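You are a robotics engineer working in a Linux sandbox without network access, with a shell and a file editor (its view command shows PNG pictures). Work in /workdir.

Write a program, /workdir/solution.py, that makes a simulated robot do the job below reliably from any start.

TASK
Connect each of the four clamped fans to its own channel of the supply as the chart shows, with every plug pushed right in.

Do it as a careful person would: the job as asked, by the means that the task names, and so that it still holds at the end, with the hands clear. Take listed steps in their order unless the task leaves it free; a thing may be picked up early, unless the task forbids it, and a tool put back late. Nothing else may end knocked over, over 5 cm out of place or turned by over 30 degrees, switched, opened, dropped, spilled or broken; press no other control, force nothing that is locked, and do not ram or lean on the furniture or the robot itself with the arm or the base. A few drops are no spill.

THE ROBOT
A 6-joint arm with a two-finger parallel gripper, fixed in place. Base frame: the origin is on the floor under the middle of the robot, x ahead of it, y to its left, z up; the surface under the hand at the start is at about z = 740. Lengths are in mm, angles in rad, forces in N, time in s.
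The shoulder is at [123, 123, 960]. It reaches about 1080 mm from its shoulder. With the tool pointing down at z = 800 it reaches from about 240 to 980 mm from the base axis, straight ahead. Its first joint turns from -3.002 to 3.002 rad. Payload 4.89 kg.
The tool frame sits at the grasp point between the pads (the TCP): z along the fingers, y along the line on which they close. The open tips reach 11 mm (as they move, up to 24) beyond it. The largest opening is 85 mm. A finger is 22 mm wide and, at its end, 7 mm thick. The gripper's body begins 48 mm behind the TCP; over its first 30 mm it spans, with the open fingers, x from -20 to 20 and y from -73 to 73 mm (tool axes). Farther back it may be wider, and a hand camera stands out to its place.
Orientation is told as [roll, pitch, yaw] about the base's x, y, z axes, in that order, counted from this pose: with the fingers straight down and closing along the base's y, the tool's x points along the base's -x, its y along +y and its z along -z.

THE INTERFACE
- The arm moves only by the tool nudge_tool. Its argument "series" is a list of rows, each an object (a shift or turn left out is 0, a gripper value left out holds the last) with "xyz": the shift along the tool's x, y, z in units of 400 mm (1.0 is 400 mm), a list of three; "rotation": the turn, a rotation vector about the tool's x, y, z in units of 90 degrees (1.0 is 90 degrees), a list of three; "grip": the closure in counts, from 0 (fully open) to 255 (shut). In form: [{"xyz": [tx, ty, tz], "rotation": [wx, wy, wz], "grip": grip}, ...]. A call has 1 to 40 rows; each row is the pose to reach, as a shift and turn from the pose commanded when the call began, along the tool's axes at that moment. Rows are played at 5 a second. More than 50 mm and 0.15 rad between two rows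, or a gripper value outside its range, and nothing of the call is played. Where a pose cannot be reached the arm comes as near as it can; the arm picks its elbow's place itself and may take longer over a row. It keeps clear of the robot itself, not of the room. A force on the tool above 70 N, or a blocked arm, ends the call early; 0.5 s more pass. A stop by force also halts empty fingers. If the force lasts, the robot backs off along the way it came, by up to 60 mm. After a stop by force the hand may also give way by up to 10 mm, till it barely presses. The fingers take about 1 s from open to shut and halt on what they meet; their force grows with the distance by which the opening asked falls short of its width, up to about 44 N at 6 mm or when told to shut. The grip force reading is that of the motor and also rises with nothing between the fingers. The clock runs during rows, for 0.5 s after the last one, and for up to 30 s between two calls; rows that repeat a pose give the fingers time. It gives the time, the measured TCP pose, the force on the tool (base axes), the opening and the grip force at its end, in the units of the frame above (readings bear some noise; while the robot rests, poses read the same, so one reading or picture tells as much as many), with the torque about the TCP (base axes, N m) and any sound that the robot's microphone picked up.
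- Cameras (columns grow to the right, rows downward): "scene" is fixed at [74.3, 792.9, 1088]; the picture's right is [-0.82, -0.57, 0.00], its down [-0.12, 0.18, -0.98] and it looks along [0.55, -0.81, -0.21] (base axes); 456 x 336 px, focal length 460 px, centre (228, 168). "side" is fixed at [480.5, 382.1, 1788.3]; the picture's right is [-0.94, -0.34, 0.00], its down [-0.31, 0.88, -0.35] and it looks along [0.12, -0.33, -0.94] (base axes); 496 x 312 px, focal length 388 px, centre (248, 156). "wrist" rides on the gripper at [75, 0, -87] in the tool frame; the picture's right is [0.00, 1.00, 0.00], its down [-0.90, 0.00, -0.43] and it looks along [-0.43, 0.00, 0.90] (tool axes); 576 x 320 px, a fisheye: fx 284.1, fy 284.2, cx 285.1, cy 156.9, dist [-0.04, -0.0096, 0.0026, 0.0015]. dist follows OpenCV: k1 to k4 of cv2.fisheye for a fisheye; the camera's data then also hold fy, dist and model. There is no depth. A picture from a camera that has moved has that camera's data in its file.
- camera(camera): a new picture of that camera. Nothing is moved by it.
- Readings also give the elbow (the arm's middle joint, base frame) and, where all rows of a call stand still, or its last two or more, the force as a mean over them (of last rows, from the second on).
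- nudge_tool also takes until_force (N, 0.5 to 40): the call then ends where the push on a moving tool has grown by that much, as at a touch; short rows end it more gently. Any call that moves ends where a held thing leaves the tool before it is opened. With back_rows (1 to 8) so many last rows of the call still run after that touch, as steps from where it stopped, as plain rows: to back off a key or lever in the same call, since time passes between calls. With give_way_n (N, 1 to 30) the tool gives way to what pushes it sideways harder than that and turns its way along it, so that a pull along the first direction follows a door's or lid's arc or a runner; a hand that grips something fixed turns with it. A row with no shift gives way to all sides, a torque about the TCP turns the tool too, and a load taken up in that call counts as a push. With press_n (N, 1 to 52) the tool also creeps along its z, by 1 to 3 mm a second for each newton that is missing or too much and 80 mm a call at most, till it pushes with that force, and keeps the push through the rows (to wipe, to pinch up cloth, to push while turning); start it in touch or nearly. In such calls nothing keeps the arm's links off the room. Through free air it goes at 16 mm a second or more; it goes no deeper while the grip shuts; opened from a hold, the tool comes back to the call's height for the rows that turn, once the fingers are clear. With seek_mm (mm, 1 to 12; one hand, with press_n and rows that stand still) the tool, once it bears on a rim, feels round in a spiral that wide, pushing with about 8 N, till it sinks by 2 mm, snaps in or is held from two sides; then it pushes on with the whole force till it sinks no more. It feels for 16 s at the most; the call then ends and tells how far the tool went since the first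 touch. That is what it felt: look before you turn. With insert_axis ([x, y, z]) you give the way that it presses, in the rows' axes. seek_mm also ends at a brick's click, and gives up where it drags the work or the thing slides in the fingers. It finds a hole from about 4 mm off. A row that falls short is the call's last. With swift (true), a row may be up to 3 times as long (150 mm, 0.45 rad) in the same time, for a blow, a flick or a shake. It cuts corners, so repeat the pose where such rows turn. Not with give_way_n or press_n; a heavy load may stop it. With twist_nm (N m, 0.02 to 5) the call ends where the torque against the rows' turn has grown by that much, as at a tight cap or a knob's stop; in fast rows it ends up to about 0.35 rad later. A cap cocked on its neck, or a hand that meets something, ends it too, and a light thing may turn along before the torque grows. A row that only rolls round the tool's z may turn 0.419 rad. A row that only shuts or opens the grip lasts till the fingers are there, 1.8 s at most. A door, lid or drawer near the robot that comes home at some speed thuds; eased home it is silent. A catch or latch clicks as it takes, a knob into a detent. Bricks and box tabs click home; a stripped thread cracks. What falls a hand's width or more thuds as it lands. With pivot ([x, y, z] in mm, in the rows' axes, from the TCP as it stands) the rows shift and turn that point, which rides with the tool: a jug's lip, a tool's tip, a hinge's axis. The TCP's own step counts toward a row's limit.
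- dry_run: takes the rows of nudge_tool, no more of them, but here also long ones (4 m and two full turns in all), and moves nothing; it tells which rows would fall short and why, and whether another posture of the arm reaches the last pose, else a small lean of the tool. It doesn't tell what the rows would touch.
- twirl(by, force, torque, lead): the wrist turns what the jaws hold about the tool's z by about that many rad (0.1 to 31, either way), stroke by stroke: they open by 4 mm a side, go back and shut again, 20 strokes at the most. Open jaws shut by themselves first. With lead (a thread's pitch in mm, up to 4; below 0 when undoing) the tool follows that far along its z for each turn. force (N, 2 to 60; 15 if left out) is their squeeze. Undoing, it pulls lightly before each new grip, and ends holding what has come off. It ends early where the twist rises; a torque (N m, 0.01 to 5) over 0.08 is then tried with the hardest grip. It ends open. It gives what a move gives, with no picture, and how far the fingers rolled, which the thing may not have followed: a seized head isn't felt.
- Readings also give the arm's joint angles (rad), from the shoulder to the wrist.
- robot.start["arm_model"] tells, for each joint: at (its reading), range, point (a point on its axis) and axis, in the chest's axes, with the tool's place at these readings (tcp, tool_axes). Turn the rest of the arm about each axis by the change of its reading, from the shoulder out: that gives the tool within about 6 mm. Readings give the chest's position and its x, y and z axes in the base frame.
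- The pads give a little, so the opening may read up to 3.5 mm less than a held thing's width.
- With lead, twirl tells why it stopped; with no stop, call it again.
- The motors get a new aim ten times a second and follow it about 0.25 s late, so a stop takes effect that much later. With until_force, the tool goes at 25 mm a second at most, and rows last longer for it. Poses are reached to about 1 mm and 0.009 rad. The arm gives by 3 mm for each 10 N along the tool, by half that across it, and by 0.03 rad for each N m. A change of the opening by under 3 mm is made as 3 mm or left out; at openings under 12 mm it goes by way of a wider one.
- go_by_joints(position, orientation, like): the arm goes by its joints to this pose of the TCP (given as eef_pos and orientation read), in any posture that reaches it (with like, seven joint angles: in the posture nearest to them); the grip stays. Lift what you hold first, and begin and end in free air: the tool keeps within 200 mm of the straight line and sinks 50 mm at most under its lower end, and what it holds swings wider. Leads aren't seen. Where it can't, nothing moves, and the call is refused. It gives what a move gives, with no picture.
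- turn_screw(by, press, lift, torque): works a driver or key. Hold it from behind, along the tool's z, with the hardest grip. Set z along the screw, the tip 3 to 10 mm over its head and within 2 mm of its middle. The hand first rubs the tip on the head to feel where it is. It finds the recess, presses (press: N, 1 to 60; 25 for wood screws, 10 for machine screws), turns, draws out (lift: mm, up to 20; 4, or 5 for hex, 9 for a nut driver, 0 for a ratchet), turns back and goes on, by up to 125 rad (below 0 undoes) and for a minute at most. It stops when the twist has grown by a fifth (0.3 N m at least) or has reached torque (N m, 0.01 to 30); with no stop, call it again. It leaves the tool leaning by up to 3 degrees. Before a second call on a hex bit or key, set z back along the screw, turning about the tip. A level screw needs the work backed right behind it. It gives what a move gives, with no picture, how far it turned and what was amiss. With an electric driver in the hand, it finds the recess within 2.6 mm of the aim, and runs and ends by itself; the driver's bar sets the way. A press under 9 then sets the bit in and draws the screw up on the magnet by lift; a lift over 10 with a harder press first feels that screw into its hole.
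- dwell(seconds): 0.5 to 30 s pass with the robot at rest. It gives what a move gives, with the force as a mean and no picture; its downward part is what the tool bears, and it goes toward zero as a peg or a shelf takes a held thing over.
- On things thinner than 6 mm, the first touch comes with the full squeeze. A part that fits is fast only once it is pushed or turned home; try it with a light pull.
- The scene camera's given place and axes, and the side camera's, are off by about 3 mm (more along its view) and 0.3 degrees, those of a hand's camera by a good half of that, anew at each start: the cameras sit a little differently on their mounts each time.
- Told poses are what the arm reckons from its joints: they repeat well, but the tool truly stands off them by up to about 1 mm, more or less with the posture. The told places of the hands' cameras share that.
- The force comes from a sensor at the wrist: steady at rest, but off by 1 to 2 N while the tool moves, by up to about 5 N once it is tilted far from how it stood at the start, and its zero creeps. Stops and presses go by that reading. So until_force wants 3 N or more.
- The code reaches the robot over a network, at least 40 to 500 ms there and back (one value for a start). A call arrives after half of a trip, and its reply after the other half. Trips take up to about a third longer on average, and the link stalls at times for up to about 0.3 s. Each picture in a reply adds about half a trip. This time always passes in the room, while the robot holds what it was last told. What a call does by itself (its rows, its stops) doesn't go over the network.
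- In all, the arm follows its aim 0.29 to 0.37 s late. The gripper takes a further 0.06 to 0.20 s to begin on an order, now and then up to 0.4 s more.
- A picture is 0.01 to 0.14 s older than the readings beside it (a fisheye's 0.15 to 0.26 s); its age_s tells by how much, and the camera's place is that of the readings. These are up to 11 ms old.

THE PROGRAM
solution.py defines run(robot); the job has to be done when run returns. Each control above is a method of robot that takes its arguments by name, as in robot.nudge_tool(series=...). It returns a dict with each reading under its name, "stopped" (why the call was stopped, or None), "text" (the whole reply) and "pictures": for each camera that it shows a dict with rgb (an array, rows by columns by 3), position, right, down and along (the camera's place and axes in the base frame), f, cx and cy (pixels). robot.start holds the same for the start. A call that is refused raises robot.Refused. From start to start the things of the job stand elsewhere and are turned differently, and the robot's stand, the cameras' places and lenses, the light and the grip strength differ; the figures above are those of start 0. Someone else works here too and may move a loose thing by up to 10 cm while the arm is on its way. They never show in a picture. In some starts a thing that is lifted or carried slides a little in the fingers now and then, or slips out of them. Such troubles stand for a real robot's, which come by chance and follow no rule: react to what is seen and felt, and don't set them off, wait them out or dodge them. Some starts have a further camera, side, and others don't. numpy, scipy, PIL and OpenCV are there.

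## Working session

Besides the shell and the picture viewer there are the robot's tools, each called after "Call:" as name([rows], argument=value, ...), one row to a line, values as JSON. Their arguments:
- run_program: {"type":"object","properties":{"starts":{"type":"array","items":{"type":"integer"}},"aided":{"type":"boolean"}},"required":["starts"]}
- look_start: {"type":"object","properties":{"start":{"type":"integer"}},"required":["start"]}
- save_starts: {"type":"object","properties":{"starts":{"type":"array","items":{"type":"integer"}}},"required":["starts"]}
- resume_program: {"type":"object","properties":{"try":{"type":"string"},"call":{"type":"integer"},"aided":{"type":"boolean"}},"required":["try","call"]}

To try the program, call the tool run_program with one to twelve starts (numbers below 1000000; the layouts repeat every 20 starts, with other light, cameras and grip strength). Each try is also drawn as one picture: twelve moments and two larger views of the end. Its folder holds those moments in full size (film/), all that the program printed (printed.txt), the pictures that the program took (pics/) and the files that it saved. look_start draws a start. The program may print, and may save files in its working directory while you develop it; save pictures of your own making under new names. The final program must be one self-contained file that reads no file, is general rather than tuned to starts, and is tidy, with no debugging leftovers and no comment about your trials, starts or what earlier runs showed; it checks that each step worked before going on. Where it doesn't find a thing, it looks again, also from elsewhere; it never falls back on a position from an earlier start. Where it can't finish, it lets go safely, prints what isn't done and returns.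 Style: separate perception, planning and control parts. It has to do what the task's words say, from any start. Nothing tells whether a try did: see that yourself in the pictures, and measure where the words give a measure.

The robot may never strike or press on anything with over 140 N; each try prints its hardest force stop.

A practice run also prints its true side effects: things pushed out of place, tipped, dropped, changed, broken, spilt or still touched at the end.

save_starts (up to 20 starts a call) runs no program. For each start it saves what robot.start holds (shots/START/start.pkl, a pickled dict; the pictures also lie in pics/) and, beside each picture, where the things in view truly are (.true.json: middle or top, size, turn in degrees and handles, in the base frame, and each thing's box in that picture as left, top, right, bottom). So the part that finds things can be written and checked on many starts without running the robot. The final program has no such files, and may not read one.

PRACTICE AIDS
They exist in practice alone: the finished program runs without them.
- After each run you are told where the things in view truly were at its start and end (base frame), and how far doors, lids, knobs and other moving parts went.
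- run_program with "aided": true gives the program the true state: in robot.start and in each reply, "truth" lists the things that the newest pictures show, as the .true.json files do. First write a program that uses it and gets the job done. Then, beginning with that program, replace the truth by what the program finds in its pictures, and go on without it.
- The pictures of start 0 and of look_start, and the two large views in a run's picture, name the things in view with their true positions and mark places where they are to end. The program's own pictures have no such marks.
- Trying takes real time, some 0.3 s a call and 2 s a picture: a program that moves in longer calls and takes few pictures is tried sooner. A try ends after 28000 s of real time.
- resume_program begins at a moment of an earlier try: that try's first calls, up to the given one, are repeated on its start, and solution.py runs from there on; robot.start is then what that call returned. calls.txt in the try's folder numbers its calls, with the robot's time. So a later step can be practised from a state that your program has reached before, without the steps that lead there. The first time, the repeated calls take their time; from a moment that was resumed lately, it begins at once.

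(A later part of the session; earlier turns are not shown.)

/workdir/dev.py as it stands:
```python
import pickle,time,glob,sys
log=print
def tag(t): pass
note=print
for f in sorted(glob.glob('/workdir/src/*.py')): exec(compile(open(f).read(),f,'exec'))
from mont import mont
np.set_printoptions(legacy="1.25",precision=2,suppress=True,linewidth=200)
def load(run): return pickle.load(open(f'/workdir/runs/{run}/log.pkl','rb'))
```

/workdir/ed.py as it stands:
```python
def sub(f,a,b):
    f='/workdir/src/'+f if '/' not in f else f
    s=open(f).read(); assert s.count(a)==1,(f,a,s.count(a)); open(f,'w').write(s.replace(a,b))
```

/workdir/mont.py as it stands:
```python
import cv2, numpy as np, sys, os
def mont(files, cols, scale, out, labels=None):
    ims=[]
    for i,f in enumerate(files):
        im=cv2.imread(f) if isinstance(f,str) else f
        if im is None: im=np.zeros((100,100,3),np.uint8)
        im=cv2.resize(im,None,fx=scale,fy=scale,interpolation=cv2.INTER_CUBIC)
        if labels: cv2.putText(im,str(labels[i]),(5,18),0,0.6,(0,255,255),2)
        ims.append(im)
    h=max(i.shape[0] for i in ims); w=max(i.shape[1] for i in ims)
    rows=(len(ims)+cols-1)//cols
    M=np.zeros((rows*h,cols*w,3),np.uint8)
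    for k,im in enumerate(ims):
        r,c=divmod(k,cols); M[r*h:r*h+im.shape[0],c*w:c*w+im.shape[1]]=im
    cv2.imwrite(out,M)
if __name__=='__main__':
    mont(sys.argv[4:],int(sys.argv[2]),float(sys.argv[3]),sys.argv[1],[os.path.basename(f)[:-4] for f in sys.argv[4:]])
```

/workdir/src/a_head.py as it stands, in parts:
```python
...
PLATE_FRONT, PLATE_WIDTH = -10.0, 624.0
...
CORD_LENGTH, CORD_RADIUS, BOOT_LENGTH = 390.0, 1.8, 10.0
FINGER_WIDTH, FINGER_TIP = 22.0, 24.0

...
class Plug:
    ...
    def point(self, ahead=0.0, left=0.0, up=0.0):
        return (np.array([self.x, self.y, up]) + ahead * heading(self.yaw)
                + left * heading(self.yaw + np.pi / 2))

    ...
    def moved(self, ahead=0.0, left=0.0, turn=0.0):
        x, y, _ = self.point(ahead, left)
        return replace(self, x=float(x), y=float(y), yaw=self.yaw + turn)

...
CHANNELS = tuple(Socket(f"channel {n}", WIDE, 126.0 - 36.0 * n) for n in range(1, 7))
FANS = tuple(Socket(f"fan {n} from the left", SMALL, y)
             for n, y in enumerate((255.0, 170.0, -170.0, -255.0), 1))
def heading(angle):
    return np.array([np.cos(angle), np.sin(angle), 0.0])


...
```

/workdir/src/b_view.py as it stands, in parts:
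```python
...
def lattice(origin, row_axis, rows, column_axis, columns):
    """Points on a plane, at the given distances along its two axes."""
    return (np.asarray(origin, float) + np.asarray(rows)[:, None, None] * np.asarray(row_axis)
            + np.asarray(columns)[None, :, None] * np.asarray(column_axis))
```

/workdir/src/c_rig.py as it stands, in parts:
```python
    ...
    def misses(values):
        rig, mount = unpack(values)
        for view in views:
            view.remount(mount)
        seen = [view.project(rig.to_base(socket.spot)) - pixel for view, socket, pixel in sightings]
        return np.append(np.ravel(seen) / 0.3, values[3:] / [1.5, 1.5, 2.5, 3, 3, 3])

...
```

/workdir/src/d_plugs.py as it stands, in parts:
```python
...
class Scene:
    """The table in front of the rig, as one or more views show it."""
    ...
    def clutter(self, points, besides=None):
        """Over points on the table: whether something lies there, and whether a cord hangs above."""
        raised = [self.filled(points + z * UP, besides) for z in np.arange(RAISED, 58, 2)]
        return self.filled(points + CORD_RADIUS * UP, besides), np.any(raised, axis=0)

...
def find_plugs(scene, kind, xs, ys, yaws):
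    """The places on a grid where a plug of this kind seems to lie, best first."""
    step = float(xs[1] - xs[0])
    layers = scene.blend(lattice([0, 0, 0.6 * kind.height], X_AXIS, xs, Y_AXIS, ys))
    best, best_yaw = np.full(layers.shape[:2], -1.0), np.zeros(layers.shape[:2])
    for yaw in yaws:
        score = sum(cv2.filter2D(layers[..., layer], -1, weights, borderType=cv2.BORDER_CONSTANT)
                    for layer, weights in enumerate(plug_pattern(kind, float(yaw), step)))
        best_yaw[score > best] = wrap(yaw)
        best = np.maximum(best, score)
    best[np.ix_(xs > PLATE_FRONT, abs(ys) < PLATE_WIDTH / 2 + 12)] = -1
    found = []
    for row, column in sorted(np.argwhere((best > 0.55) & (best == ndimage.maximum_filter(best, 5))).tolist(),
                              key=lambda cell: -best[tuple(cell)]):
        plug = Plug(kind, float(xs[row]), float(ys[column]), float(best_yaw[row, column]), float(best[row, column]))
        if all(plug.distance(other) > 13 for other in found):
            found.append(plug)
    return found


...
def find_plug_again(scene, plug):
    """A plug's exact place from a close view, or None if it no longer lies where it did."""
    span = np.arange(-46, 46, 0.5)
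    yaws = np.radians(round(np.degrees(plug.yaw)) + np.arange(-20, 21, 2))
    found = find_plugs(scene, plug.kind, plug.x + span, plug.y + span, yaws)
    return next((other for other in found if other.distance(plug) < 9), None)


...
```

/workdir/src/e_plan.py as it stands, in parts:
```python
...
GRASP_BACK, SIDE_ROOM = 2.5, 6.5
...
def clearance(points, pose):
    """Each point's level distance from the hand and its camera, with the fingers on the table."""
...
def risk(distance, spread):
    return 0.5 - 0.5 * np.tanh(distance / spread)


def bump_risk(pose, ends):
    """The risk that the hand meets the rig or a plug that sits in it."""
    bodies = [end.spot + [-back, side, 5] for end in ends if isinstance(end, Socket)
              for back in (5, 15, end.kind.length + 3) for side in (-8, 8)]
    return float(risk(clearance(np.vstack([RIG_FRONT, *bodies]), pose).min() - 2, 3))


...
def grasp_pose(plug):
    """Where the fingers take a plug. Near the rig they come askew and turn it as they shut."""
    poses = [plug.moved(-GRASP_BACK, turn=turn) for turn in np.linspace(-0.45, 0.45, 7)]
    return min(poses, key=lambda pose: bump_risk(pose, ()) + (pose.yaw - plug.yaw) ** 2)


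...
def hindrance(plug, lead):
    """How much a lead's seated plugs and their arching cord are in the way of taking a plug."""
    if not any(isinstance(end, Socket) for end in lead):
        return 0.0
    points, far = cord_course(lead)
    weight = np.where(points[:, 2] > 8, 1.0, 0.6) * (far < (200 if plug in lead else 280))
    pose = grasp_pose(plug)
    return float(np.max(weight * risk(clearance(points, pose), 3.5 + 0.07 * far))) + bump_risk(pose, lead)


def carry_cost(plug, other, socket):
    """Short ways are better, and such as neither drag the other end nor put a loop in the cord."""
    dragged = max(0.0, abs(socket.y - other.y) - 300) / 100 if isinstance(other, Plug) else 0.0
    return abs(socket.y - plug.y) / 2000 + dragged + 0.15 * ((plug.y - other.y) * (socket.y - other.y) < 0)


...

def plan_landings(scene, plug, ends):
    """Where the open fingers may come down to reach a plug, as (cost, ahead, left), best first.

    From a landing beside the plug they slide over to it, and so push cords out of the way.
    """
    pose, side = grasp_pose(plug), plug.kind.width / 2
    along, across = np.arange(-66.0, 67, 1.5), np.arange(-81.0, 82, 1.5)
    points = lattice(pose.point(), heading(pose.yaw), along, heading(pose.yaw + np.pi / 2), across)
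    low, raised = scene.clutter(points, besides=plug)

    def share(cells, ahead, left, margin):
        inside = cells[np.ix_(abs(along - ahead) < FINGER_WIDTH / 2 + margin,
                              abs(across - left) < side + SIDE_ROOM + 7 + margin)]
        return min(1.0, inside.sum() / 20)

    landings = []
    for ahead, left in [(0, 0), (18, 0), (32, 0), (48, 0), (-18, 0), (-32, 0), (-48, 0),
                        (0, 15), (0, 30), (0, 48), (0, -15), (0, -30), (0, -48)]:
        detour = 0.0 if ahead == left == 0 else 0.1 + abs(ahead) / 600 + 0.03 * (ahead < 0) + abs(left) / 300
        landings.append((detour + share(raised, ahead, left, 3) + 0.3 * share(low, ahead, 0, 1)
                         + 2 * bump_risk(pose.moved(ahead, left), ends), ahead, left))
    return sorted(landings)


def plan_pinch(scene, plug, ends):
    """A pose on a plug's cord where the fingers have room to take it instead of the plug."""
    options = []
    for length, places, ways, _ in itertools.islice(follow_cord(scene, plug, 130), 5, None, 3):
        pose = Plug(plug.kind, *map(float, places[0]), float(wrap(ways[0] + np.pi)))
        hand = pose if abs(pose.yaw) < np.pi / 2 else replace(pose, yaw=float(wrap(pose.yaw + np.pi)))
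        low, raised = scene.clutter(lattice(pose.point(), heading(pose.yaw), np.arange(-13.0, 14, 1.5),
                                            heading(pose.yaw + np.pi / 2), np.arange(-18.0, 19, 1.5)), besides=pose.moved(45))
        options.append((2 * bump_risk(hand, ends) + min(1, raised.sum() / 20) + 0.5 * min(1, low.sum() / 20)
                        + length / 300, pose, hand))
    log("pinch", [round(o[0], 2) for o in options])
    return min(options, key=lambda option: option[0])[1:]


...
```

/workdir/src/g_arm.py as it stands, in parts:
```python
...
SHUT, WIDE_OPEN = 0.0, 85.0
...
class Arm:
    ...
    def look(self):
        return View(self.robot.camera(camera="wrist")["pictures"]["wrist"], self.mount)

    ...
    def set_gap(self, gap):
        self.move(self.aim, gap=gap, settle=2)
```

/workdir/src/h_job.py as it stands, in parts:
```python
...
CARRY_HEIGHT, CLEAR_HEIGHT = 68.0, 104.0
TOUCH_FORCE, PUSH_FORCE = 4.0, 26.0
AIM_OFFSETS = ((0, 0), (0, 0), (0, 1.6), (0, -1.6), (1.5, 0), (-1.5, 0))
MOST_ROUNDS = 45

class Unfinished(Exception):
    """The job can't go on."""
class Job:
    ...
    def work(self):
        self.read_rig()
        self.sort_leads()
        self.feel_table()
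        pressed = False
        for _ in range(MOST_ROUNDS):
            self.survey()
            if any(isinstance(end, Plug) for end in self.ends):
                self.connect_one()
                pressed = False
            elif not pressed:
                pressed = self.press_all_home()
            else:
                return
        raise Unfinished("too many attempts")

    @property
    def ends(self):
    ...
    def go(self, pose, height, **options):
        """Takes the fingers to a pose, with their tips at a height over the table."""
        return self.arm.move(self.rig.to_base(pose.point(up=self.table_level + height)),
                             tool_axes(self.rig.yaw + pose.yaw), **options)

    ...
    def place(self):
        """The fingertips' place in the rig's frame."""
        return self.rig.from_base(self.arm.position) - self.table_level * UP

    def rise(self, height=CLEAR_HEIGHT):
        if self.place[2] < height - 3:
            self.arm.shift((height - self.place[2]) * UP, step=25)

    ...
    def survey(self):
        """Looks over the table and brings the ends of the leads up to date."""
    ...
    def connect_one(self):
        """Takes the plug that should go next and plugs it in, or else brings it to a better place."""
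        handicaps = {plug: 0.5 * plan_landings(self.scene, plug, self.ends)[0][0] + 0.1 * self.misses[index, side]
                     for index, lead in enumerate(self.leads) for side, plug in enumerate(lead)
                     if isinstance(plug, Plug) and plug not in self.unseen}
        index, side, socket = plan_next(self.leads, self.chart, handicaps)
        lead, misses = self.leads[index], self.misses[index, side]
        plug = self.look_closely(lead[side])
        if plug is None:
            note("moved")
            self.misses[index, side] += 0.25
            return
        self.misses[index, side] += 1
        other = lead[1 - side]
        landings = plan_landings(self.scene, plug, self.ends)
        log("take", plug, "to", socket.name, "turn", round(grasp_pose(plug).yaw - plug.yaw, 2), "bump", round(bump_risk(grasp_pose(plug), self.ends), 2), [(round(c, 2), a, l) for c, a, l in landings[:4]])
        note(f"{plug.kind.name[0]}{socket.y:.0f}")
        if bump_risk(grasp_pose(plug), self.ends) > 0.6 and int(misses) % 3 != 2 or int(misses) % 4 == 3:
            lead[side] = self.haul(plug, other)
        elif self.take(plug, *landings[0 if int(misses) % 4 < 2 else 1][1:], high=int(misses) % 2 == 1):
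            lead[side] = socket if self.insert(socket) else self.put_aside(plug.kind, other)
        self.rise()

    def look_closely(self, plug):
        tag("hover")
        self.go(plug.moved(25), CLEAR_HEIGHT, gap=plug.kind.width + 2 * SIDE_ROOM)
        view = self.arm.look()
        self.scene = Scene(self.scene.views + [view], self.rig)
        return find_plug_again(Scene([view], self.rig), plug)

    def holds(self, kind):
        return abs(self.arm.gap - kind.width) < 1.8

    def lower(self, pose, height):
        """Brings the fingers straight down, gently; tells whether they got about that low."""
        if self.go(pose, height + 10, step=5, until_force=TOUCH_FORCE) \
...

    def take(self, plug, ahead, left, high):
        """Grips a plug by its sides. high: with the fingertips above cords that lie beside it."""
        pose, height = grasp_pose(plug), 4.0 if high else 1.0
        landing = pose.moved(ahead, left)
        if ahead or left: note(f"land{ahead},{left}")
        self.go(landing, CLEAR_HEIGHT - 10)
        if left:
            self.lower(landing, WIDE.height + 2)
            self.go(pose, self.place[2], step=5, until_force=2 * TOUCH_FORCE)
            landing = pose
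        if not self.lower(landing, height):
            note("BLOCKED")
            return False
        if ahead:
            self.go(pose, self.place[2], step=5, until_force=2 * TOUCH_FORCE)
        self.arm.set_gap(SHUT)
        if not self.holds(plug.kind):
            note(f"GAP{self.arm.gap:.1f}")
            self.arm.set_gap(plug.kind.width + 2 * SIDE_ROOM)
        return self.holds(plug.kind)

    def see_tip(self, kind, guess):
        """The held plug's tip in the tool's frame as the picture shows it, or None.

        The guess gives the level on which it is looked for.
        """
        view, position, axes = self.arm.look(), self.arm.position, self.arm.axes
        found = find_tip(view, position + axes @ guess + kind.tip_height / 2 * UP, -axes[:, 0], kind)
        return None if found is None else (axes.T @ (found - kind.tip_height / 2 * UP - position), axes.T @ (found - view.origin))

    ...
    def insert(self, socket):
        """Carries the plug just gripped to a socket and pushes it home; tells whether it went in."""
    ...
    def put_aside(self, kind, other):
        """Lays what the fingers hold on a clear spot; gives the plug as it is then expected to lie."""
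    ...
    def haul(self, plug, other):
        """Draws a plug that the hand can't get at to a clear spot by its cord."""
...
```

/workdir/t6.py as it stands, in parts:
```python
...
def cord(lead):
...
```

```bash
cd /workdir && ls runs/009_start1 && grep -v '^\[.*t=' runs/009_start1/trace.txt | grep -v ' pic .* survey' | cut -c1-260 | head -150
```

```text
calls.txt
film
film.png
log.pkl
pics
printed.txt
solution.py
trace.txt
[2] pic 0 rig
    supply Frame(x=690.6062815278467, y=-51.54897436482531, yaw=0.0) 0.7658510804176331
[4] pic 1 rig
[6] pic 2 rig
[8] pic 3 rig
[10] pic 4 rig
[12] pic 5 rig
[14] pic 6 rig
    rig 32 [-0.27  0.79 -0.62  0.44  0.49 -1.03  0.22  0.81 -0.03] 0.24969592260032888
    chart [3 1 2 5] [0.98 1.   0.99 0.98] [0.79 0.7  0.72 0.83] [0.   0.23 0.35 0.12] [0.88 0.78 1.33 0.68]
    pairs (1, 3, 0, 2) [ 9.82  9.67 10.24  9.  ] [ 38.9  146.67]
[25] pic 11 feel
    table 23.700000000000045 midline -0.4000000000000554
    leads (-67,232,-18;1.23) (-40,312,-18;1.18) | (-139,-173,12;1.18) (-118,-254,12;1.16) | (-90,-24,18;1.17) (-61,-102,18;1.21) | (-130,55,-24;1.14) (-91,128,-24;1.17) set()
    plan [(1.05, 3, 1, -170.0), (1.05, 3, 0, 54.0), (1.08, 2, 0, 18.0), (1.13, 1, 0, 18.0)]
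[37] pic 16 hover
    take Plug(kind=small, x=-90.5, y=129.5, yaw=-0.45378560551852587, score=1.376494288444519) to fan 3 from the left turn -0.0 bump 0.0 [(0.0, 0, 0), (0.13, 18, 0), (0.15, 0, -15), (0.15, 0, 15)]
    NOTE s-170
[42] pic 17 held
    tip [-22.   -0.4  20.1] False height 0.8999999999999773
[45] pic 18 stage
    tip [-22.    -0.4   20.38] False
[47] pic 19 pre
    aim [-0.   -0.06 -0.19] err [-5.19 -0.23  0.07]
    NOTE ok6.8
    leads (-67,232,-18;1.24) (-40,312,-18;1.18) | (-140,-173,12;1.16) (-120,-254,12;1.18) | (-90,-23,18;1.15) (-62,-102,18;1.19) | (-109,25,48;1.12) [-170] set()
    plan [(0.74, 0, 0, 90.0), (0.81, 3, 0, 54.0), (0.82, 1, 1, -255.0), (1.0, 0, 1, 170.0)]
[62] pic 24 hover
    take Plug(kind=wide, x=-66.0, y=232.5, yaw=-0.3141592653589793, score=1.3517749309539795) to channel 1 turn -0.0 bump 0.0 [(0.0, 0, 0), (0.13, 18, 0), (0.15, 0, -15), (0.15, 0, 15)]
    NOTE w90
[67] pic 25 held
    tip [-26.   -0.4  19.1] False height 0.8999999999999773
[70] pic 26 stage
    tip [-26.    -0.4   18.32] False
[72] pic 27 pre
    aim [-0.   -0.04  0.12] err [-5.33  0.5   0.21]
    NOTE ok8.5
    leads [90] (-40,307,18;1.19) | (-139,-173,12;1.16) (-120,-254,12;1.16) | (-90,-24,18;1.14) (-61,-102,18;1.22) | (-108,25,48;1.14) [-170] set()
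    plan [(0.62, 0, 1, 170.0), (0.69, 3, 0, 54.0), (0.71, 1, 1, -255.0), (1.1, 2, 0, -54.0)]
[87] pic 32 hover
    take Plug(kind=small, x=-37.0, y=308.0, yaw=0.24434609527920603, score=1.393215298652649) to fan 2 from the left turn -0.0 bump 0.0 [(0.01, 0, 0), (0.15, 0, 15), (0.16, -18, 0), (0.18, -32, 0)]
    NOTE s170
[92] pic 33 held
    tip [-21.   -0.4  20.6] False height 1.3999999999999773
[95] pic 34 stage
    tip [-21.    -0.4   20.32] False
[97] pic 35 pre
    aim [0.   0.25 0.21] err [-4.88 -0.23 -0.56]
    NOTE ok6.1
    leads [90] [170] | (-140,-173,12;1.15) (-120,-254,12;1.16) | (-90,-24,18;1.15) (-61,-102,18;1.20) | (-108,25,48;1.14) [-170] set()
    plan [(0.53, 2, 1, 255.0), (0.59, 3, 0, 54.0), (0.6, 1, 1, -255.0), (1.0, 2, 0, -54.0)]
[112] pic 40 hover
    take Plug(kind=small, x=-61.0, y=-102.5, yaw=0.3141592653589793, score=1.3867868185043335) to fan 1 from the left turn -0.0 bump 0.0 [(0.0, 0, 0), (0.13, 18, 0), (0.15, 0, 15), (0.16, -18, 0)]
    NOTE s255
[117] pic 41 held
    tip [-20.75  -0.4   19.9 ] False height 0.6999999999999318
[120] pic 42 stage
    tip [-20.75  -0.4   18.51] False
[122] pic 43 pre
    aim [ 0.   -0.12  0.02] err [-4.29  0.31  0.45]
    NOTE ok5.6
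    leads [90] [170] | (-140,-173,12;1.20) (-120,-254,12;1.16) | (-76,-2,-54;0.92) [255] | (-100,48,-48;1.02) [-170] set()
    plan [(0.18, 1, 0, -54.0), (0.19, 1, 1, -255.0), (0.39, 3, 0, 54.0), (1.09, 2, 0, 18.0)]
[137] pic 48 hover
    take Plug(kind=wide, x=-138.5, y=-172.5, yaw=0.2094395102393194, score=1.3294382095336914) to channel 5 turn -0.0 bump 0.0 [(0.0, 0, 0), (0.13, 18, 0), (0.15, 0, -15), (0.15, 0, 15)]
    NOTE w-54
[142] pic 49 held
    tip [-24.5  -0.4  18.9] False height 0.6999999999999318
[145] pic 50 stage
    tip [-24.5   -0.4   18.64] False
[147] pic 51 pre
    aim [-0.    0.04  0.08] err [-5.41  0.04  0.08]
    NOTE ok7.8
    leads [90] [170] | [-54] (-116,-251,-24;1.17) | (-76,-0,-54;0.92) [255] | (-100,48,-48;1.06) [-170] set()
    plan [(0.12, 1, 1, -255.0), (0.35, 3, 0, 54.0), (1.23, 2, 0, 18.0)]
[162] pic 56 hover
    take Plug(kind=small, x=-116.0, y=-251.0, yaw=-0.45378560551852587, score=1.371111273765564) to fan 4 from the left turn -0.0 bump 0.0 [(0.0, 0, 0), (0.13, 18, 0), (0.15, 0, -15), (0.15, 0, 15)]
    NOTE s-255
[167] pic 57 held
    tip [-22.25  -0.4   20.6 ] False height 1.3999999999999773
[170] pic 58 stage
    tip [-22.25  -0.4   21.43] False
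[172] pic 59 pre
    aim [-0.    0.06 -0.01] err [-4.54 -0.26 -0.04]
    NOTE ok6.6
    leads [90] [170] | [-54] [-255] | (-76,-2,-54;0.92) [255] | (-100,48,-48;1.07) [-170] set()
    plan [(0.32, 3, 0, 54.0), (1.07, 2, 0, 18.0)]
[187] pic 64 hover
    take Plug(kind=wide, x=-99.5, y=47.5, yaw=-0.8377580409572785, score=1.2333474159240723) to channel 2 turn 0.0 bump 0.0 [(0.57, 0, -48), (1.11, 0, 0), (1.22, 18, 0), (1.26, 0, -15)]
    NOTE w54
    NOTE land0,-48
[195] pic 65 held
    tip [-23.75  -0.4   19.4 ] False height 1.1999999999999318
[198] pic 66 stage
    tip [-23.75  -0.4   19.93] False
[200] pic 67 pre
    aim [-0.   -0.93  0.41] err [-5.06  0.53 -0.36]
    NOTE ok8.3
    holds channel 2 0.0
    holds fan 3 from the left 0.125
    leads [90] [170] | [-54] [-255] | (-90,108,54;0.93) [255] | (-16,14,-108;0.86) (24,-330,-90;1.11) set()
    plan [(5.56, 3, 1, -170.0), (5.76, 2, 0, 18.0), (10.56, 3, 0, 54.0)]
[215] pic 72 hover
    NOTE moved
    leads [90] [170] | [-54] [-255] | (-90,108,54;0.92) [255] | (-14,16,-108;0.86) (26,-330,-90;1.08) set()
    plan [(5.58, 3, 1, -170.0), (5.69, 2, 0, 18.0), (10.59, 3, 0, 54.0)]
[225] pic 77 hover
    NOTE moved
    leads [90] [170] | [-54] [-255] | (-90,108,54;0.94) [255] | (-16,14,-108;0.86) (26,-330,-90;1.15) set()
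    plan [(5.6, 3, 1, -170.0), (5.75, 2, 0, 18.0), (10.61, 3, 0, 54.0)]
[235] pic 82 hover
    NOTE moved
    leads [90] [170] | [-54] [-255] | (-90,108,54;0.91) [255] | (-14,16,-108;0.84) (24,-330,-90;1.12) set()
    plan [(5.67, 3, 1, -170.0), (5.7, 2, 0, 18.0), (10.66, 3, 0, 54.0)]
[245] pic 87 hover
    NOTE moved
    leads [90] [170] | [-54] [-255] | (-90,108,54;0.92) [255] | (-14,16,-108;0.86) (26,-332,-78;1.06) set()
    plan [(6.23, 3, 1, -170.0), (6.24, 2, 0, 18.0), (10.63, 3, 0, 54.0)]
[255] pic 92 hover
    NOTE moved
    leads [90] [170] | [-54] [-255] | (-90,108,54;0.93) [255] | (-14,14,-108;0.87) (26,-332,-90;1.14) set()
    plan [(5.67, 3, 1, -170.0), (5.7, 2, 0, 18.0), (10.67, 3, 0, 54.0)]
[265] pic 97 hover
    NOTE moved
    leads [90] [170] | [-54] [-255] | (-90,108,54;0.94) [255] | (-14,16,-108;0.84) (28,-332,-96;1.11) set()
    plan [(5.47, 3, 1, -170.0), (5.5, 2, 0, 18.0), (10.67, 3, 0, 54.0)]
[275] pic 102 hover
    NOTE moved
    leads [90] [170] | [-54] [-255] | (-88,109,54;0.91) [255] | (-14,16,-108;0.83) (26,-330,-84;1.11) set()
    plan [(6.01, 3, 1, -170.0), (6.02, 2, 0, 18.0), (10.66, 3, 0, 54.0)]
[285] pic 107 hover
    NOTE moved
    leads [90] [170] | [-54] [-255] | (-90,108,54;0.91) [255] | (-14,16,-108;0.86) (24,-329,-90;1.12) set()
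    plan [(5.7, 2, 0, 18.0), (5.82, 3, 1, -170.0), (10.63, 3, 0, 54.0)]
[295] pic 112 hover
    take Plug(kind=wide, x=-87.5, y=111.0, yaw=0.9773843811168241, score=1.2009421586990356) to channel 3 turn 0.0 bump 0.0 [(0.41, 0, 30), (0.47, 0, 48), (0.71, 0, 15), (1.21, -48, 0)]
    NOTE w18
    NOTE land0,30
[303] pic 113 held
    tip [-24.75  -0.4   19.5 ] False height 1.2999999999999545
[306] pic 114 stage
    tip [-24.75  -0.4   19.5 ] True
[308] pic 115 pre
    aim [-0.    0.14  0.13] err [-5.1   0.53  0.22]
    NOTE ok8.9
    leads [90] [170] | [-54] [-255] | [18] [255] | (-14,14,-108;0.65) (29,-330,-96;1.03) set()
    plan [(4.58, 3, 1, -170.0), (10.62, 3, 0, 54.0)]
[323] pic 120 hover
    NOTE moved
    leads [90] [170] | [-54] [-255] | [18] [255] | (-14,14,-108;0.68) (28,-332,-96;1.08) set()
```

View /workdir/runs/009_start1/film.png

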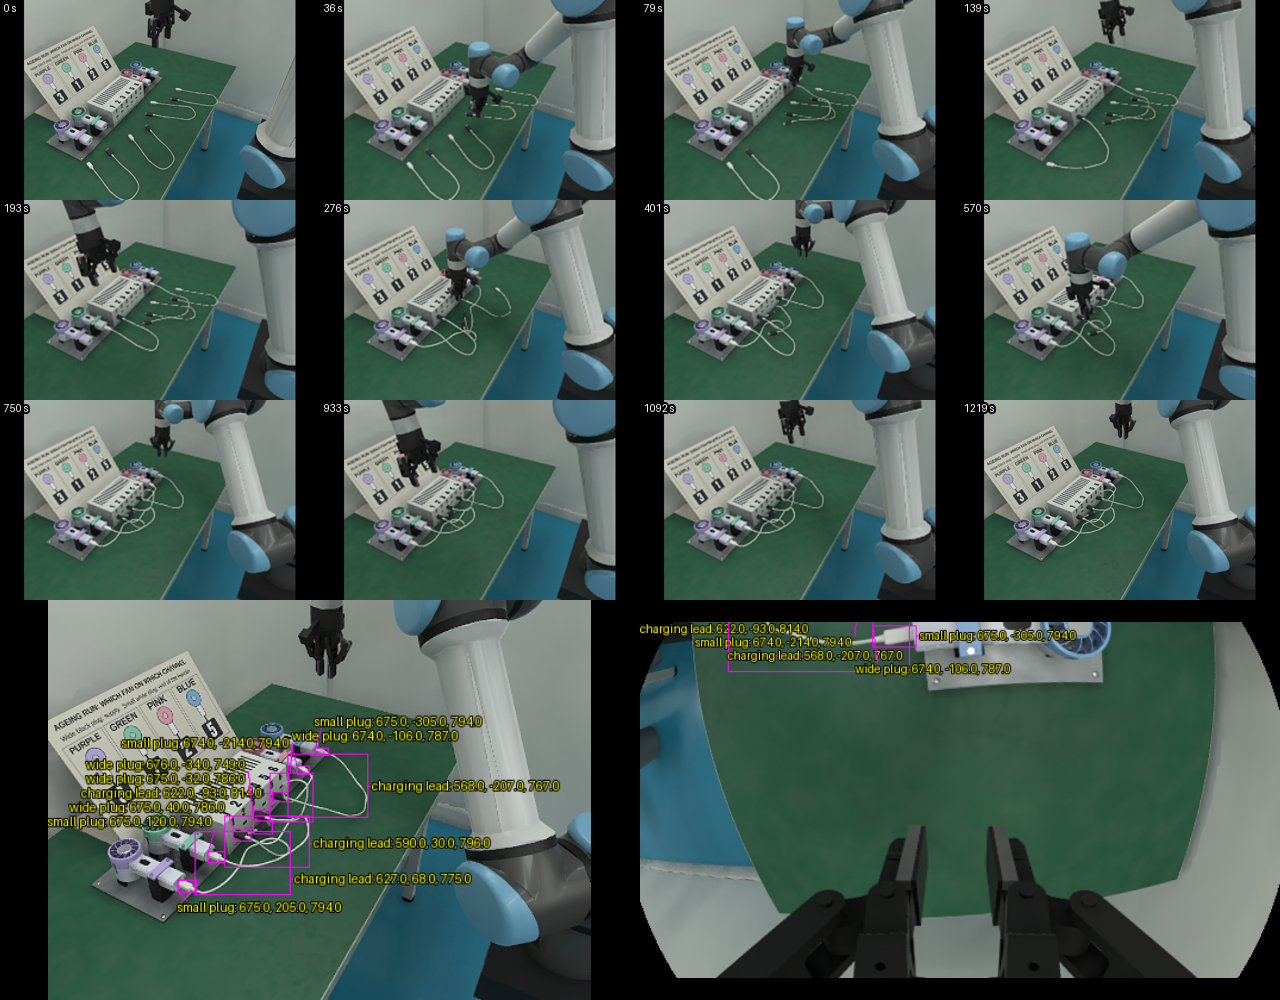

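```bash
cd /workdir && cat showlog.py hist.py; python hist.py 009_start1 | head -60; python showlog.py runs/009_start1 v/a.png 2 1.2 39 47 64 65 66 67 68 71; sed -n '/^\[187\]/,/^\[206\]/p' runs/009_start1/trace.txt | cut -c1-200
```

```text
import pickle,sys,cv2
from mont import *
L=pickle.load(open(sys.argv[1]+'/log.pkl','rb'))
idx=[int(a) for a in sys.argv[5:]] or range(len(L))
mont([L[i]['pic']['rgb'][...,::-1].copy() for i in idx],int(sys.argv[3]),float(sys.argv[4]),sys.argv[2],[f"{i} {L[i]['name']}" for i in idx])
import pickle,sys,numpy as np
for run in sys.argv[1:]:
    L=pickle.load(open(f'runs/{run}/log.pkl','rb')); print('==',run)
    known=[]
    for i,l in enumerate(L):
        if not l['truth']: continue
        for t in l['truth']:
            if 'plug' not in t['name']: continue
            c=np.array(t['centre']); key=(t['name'][0],c,t['yaw'],t['tilt'])
            held=l['gap']<20 and np.linalg.norm(c-l['p'])<35
            if held: continue
            near=[k for k in known if k[0]==key[0] and np.linalg.norm(k[1]-c)<1.8 and abs(k[2]-key[2])<2.5 and abs(k[3]-key[3])<2.5]
            if not near:
                known.append(key)
                if i>8: print(i,l['name'],key[0],c,key[2],key[3])
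== 009_start1
18 stage w [572. -15. 748.] 129.0 90
19 pre w [581. -23. 748.] 139.0 90
20 survey w [583. -25. 745.] 138.0 90
20 survey s [ 675. -220.  795.] -90.0 90
26 stage s [651. 258. 744.] -80.0 90
28 survey w [675.  40. 786.] -90.0 90
28 survey s [651. 257. 744.] -76.0 90
36 survey s [675. 120. 794.] -90.0 90
42 stage w [588.  -5. 745.] 54.0 90
42 stage w [603. -58. 747.] -147.0 90
43 pre w [589.  -2. 745.] 45.0 90
43 pre w [614. -51. 748.] -166.0 90
44 survey w [590.  -2. 746.] 42.0 88
44 survey w [614. -51. 748.] 162.0 90
44 survey s [675. 205. 794.] -90.0 90
50 stage s [ 571. -301.  744.] -101.0 90
51 pre s [ 572. -300.  744.] -110.0 90
52 survey w [ 675. -104.  786.] -90.0 90
52 survey s [ 572. -300.  744.] -115.0 90
60 survey s [ 675. -305.  795.] -90.0 90
65 held w [612. -52. 748.] 170.0 90
66 stage w [625. -19. 789.] -28.0 47
67 pre w [678. -30. 760.] -27.0 44
68 survey w [601.  59. 748.] 146.0 101
68 survey s [ 674. -214.  794.] -110.0 90
68 survey w [675. -34. 750.] -21.0 90
68 survey w [ 674. -106.  787.] -86.0 86
116 survey w [675. -32. 786.] 90.0 91
[187] pic 64 hover
    take Plug(kind=wide, x=-99.5, y=47.5, yaw=-0.8377580409572785, score=1.2333474159240723) to channel 2 turn 0.0 bump 0.0 [(0.57, 0, -48), (1.11, 0, 0), (1.22, 18, 0), (1.26, 0, -15)]
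    NOTE w54
    NOTE land0,-48
[188] t=345.2 [553.5, -33.7, 858.1] [0.0, -0.003, -0.834] F[0.5, -0.5, -0.1] gap 28.8  
[189] t=349.2 [553.9, -33.2, 786.2] [0.0, -0.003, -0.834] F[0.1, -0.3, 0.3] gap 28.8  
[190] t=351.3 [554.0, -33.4, 776.7] [0.0, -0.003, -0.834] F[-0.1, -0.1, 0.5] gap 28.8  
[191] t=354.3 [589.2, -1.5, 776.8] [0.0, -0.003, -0.834] F[0.0, 0.1, 0.0] gap 29.2  
[192] t=355.6 [589.3, -1.6, 774.7] [0.0, -0.003, -0.834] F[0.0, -0.6, 0.4] gap 28.8  
[193] t=357.6 [589.2, -1.2, 764.7] [0.0, -0.003, -0.834] F[0.1, -0.6, 0.2] gap 28.8  
[194] t=363.9 [588.8, -1.4, 764.9] [0.0, -0.003, -0.834] F[0.6, -0.2, 0.5] gap 18.0  
[195] pic 65 held
    tip [-23.75  -0.4   19.4 ] False height 1.1999999999999318
[196] t=365.8 [588.5, -1.4, 831.2] [0.0, -0.002, -0.834] F[0.2, -0.6, 0.0] gap 17.6  
[197] t=368.2 [582.3, 3.6, 831.9] [0.002, -0.003, 0.0] F[0.8, -1.4, -0.1] gap 17.6  
[198] pic 66 stage
    tip [-23.75  -0.4   19.93] False
[199] t=370.1 [651.3, 3.7, 805.8] [0.002, -0.002, 0.0] F[0.5, 0.1, 0.4] gap 17.6  stopped in row 6: the held thing left the tool; the commanded pose is 
[200] pic 67 pre
[201] t=372.1 [661.5, 3.2, 805.4] [0.002, -0.003, 0.0] F[-0.2, 0.3, 0.6] gap 17.6  
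    aim [-0.   -0.93  0.41] err [-5.06  0.53 -0.36]
[202] t=377.6 [675.1, 2.7, 805.4] [0.003, 0.007, -0.003] F[-1.7, -0.4, -0.8] gap 17.6 snap stopped in row 24: the force on the tool changed by as much as was ask
    NOTE ok8.3
[203] t=378.8 [674.9, 2.7, 805.3] [0.001, -0.003, -0.003] F[-2.1, 2.0, 0.5] gap 17.6  
[204] t=380.5 [674.8, 2.3, 806.0] [0.001, -0.002, -0.005] F[-2.1, -0.8, -0.5] gap 26.8  
[205] t=382.1 [675.3, 2.1, 867.3] [0.003, -0.003, -0.005] F[-0.6, -1.3, -2.1] gap 26.8  
[206] t=384.5 [644.7, -220.9, 1039.9] [0.002, 0.25, -0.001] F[0.4, 0.2, -0.7] gap 85.2 pop 
```

View /workdir/v/a.png

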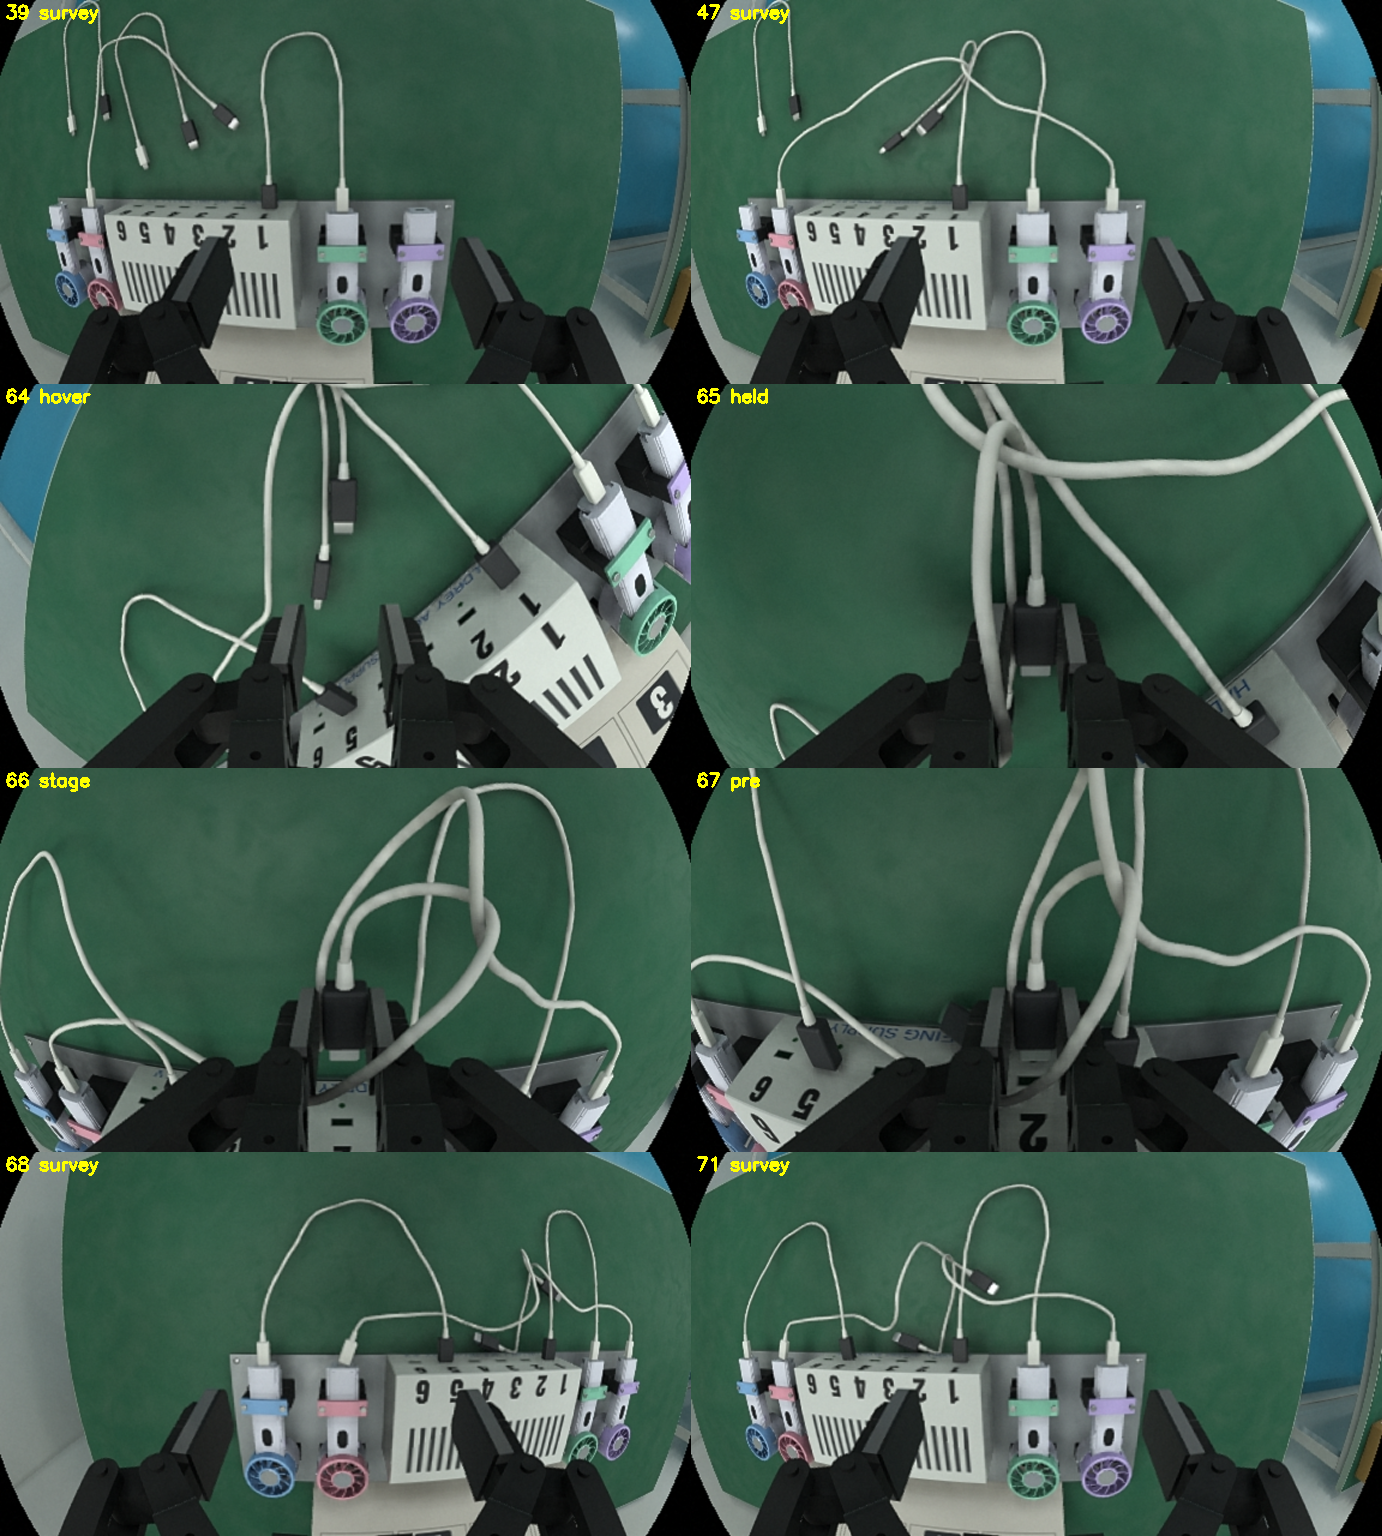

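```bash
cd /workdir && python - <<'EOF'
from ed import sub
s=open('src/e_plan.py').read()
a=s.index('def plan_landings'); b=s.index('def plan_pinch')
s=s[:a]+'''def plan_approach(scene, plug, ends):
    """How the fingers get round a plug without a cord between them: (cost, landing, entry).

    They come down shut at the landing and slide to the entry just above the plugs, pushing raised
    cords aside. There they open: over the plug, or on the table ahead of it if cords lie beside it.
    """
    pose, step = grasp_pose(plug), 1.5
    span = np.arange(-84.0, 85, step)
    low, raised = scene.clutter(lattice(pose.point(), heading(pose.yaw), span, heading(pose.yaw + np.pi / 2), span), plug)

    def share(cells, ahead, left, half_width, margin):
        inside = cells[np.ix_(abs(span - ahead) < FINGER_WIDTH / 2 + margin, abs(span - left) < half_width + margin)]
        return min(1.0, inside.sum() / 20)

    front = GRASP_BACK + plug.kind.length / 2 + plug.kind.tip_length + FINGER_WIDTH / 2 + 3
    entries = {0.0: 0.4 * share(low, 0, 0, plug.kind.width / 2 + SIDE_ROOM + FINGER_DEPTH, 0),
               front: 0.15 + 0.6 * share(low, front, 0, FINGER_DEPTH, 1) + 2 * bump_risk(pose.moved(front), ends)}
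    entry = min(entries, key=entries.get)
    landings = {(ahead, left): share(raised, ahead, left, FINGER_DEPTH, 2) + 0.3 * share(raised, ahead, left, FINGER_DEPTH, 8)
                + np.hypot(ahead - entry, left) / 200 + 2 * bump_risk(pose.moved(ahead, left), ends)
                for ahead in entry + np.arange(-36, 37, 12) for left in np.arange(-48, 49, 8)}
    landing = min(landings, key=landings.get)
    return entries[entry] + landings[landing], pose.moved(*landing), pose.moved(entry)


'''+s[b:]
open('src/e_plan.py','w').write(s)
sub('a_head.py','FINGER_WIDTH, FINGER_TIP = 22.0, 24.0','FINGER_WIDTH, FINGER_DEPTH, FINGER_TIP = 22.0, 7.0, 24.0')
sub('e_plan.py','''    weight = np.where(points[:, 2] > 8, 1.0, 0.6) * (far < (200 if plug in lead else 280))
    pose = grasp_pose(plug)
    return float(np.max(weight * risk(clearance(points, pose), 3.5 + 0.07 * far))) + bump_risk(pose, lead)
''','''    pose = grasp_pose(plug)
    cords = risk(clearance(points, pose), 3.5 + 0.07 * far) * (far < (200 if plug in lead else 280))
    return 0.5 * float(cords.max()) + 1.5 * bump_risk(pose, lead)
''')
sub('e_plan.py','''    """Short ways are better, and such as neither drag the other end nor put a loop in the cord."""
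    dragged = max(0.0, abs(socket.y - other.y) - 300) / 100 if isinstance(other, Plug) else 0.0
    return abs(socket.y - plug.y) / 2000 + dragged + 0.15 * ((plug.y - other.y) * (socket.y - other.y) < 0)
''','''    """Long ways tangle the leads; so do such as drag the other end or put a loop in the cord."""
    dragged = max(0.0, abs(socket.y - other.y) - 280) / 100 if isinstance(other, Plug) else 0.0
    looped = (plug.y - other.y) * (socket.y - other.y) < 0
    return ((socket.y - plug.y) / 250) ** 2 + dragged + 0.25 * looped
''')
sub('d_plugs.py','abs(ys) < PLATE_WIDTH / 2 + 12)] = -1','abs(ys) < PLATE_WIDTH / 2 + 35)] = -1')
sub('h_job.py','0.5 * plan_landings(self.scene, plug, self.ends)[0][0] + 0.1 * self.misses[index, side]','0.5 * plan_approach(self.scene, plug, self.ends)[0] + 0.15 * self.misses[index, side]')
s=open('src/h_job.py').read()
a=s.index('        plug = self.look_closely(lead[side])'); b=s.index('    def holds(self, kind)')
s=s[:a]+'''        self.misses[index, side] += 1
        plug, other = self.look_closely(lead[side]), lead[1 - side]
        if plug is None:
            note("moved")
            if misses % 2 == 0:
                return
            plug = lead[side]
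        log("take", plug, "to", socket.name, "turn", round(grasp_pose(plug).yaw - plug.yaw, 2), "bump", round(bump_risk(grasp_pose(plug), self.ends), 2))
        note(f"{plug.kind.name[0]}{socket.y:.0f}")
        if bump_risk(grasp_pose(plug), self.ends) > 0.6 and misses % 3 != 2 or misses % 4 == 3:
            lead[side] = self.haul(plug, other)
        elif self.take(plug, high=misses % 2 == 1):
            lead[side] = socket if self.insert(socket) else self.put_aside(plug.kind, other)
        self.rise()

    def look_closely(self, plug):
        tag("hover")
        self.go(plug.moved(25), CLEAR_HEIGHT, gap=SHUT)
        view = self.arm.look()
        self.scene = Scene(self.scene.views + [view], self.rig)
        return find_plug_again(Scene([view], self.rig), plug)

'''+s[b:]
a=s.index('    def take(self'); b=s.index('    def see_tip')
s=s[:a]+'''    def slide(self, pose, height):
        return self.go(pose, height, step=5, until_force=2 * TOUCH_FORCE)

    def take(self, plug, high):
        """Grips a plug by its sides. high: with the fingertips above cords that lie beside it."""
        pose, opening = grasp_pose(plug), plug.kind.width + 2 * SIDE_ROOM
        over, height = plug.kind.height + 2, 4.0 if high else 1.0
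        cost, landing, entry = plan_approach(self.scene, plug, self.ends)
        if landing != pose: note(f"land{(landing.point() - pose.point()) @ heading(pose.yaw):.0f},{(landing.point() - pose.point()) @ heading(pose.yaw + np.pi / 2):.0f}{'F' * (entry != pose)}:{cost:.2f}")
        self.go(landing, CLEAR_HEIGHT - 10)
        if not self.lower(landing, over):
            note("BLOCKED")
            return False
        if landing != entry:
            self.slide(entry, over)
        if entry != pose:
            self.lower(entry, height)
            self.arm.set_gap(opening)
            self.slide(pose, self.place[2])
        else:
            self.arm.set_gap(opening)
            self.lower(pose, height)
        if self.place[2] > plug.kind.height - 3.5:
            note("ONTOP")
            return False
        self.arm.set_gap(SHUT)
        if not self.holds(plug.kind):
            note(f"GAP{self.arm.gap:.1f}")
            self.arm.set_gap(opening)
        return self.holds(plug.kind)

'''+s[b:]
open('src/h_job.py','w').write(s)
sub('h_job.py','''        return abs(self.arm.gap - kind.width) < 1.8
''','''        return -1.5 < self.arm.gap - kind.width < 1.3
''')
sub('h_job.py','''        if self.go(pose, height + 10, step=5, until_force=TOUCH_FORCE) \\
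                and self.go(pose, height, step=2, until_force=TOUCH_FORCE):
''','''        far = self.place[2] > height + 15
        if (not far or self.go(pose, height + 8, step=5, until_force=TOUCH_FORCE)) \\
                and self.go(pose, height, step=2, until_force=TOUCH_FORCE):
''')
sub('h_job.py','''        for _ in range(MOST_ROUNDS):
            self.survey()
''','''        for _ in range(MOST_ROUNDS):
''')
sub('h_job.py','''            else:
                return
        raise Unfinished("too many''','''            else:
                return
            self.survey()
        raise Unfinished("too many''')
sub('h_job.py','MOST_ROUNDS = 45','MOST_ROUNDS = 16')
EOF
cat > t12.py <<'EOF'
exec(open('dev.py').read())
import json
rigs=pickle.load(open('rigs.pkl','rb'))
chart=dict(zip(FANS,[CHANNELS[i] for i in (2,0,1,4)]))
log=lambda *a: None
for s in range(20):
    T={}
    for f in glob.glob(f'shots/{s}/pics/*.true.json'):
        for t in json.load(open(f)): pass
EOF
ls; ls shots/0 shots/0/pics; cat t8.py | head -30
```

```text
cam.py
crop.py
dev.py
dev_tail.py
e1.py
e2.py
e3.py
e4.py
e5.py
e6.py
e7.py
ed.py
hist.py
inhand.py
m1.py
m2.py
m3.py
mont.py
pics
rigs.pkl
runs
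shots
showlog.py
solution.py
src
start0
t1.py
t10.py
t11.py
t12.py
t2.py
t3.py
t4.py
t5.py
t6.py
t7.py
t8.py
t9.py
v
xlib.py
shots/0:
pics
start.pkl

shots/0/pics:
000_scene.json
000_scene.png
000_scene.true.json
000_side.json
000_side.png
000_side.true.json
000_wrist.json
000_wrist.png
000_wrist.true.json
exec(open('t7.py').read().split("if __name__")[0])
for s in range(20):
    run,idx=(f'008_start{s}',[7,8,9,10]) if s>=10 else (f'006_start{s}',[5,6])
    L=load(run); rig=Frame(*rigs[s][:3]); 
    if s<10: FINGER_ROW=192
    else: FINGER_ROW=180
    sc=Scene([View(L[i]['pic'],rigs[s][3]) for i in idx],rig)
    T=true_plugs(max((L[i]['truth'] for i in idx),key=len),rig,s); t0=time.time()
    print(s,end=' '); pair_plugs(sc,T[0::2],T[1::2]); 
print(time.time()-t0)
```

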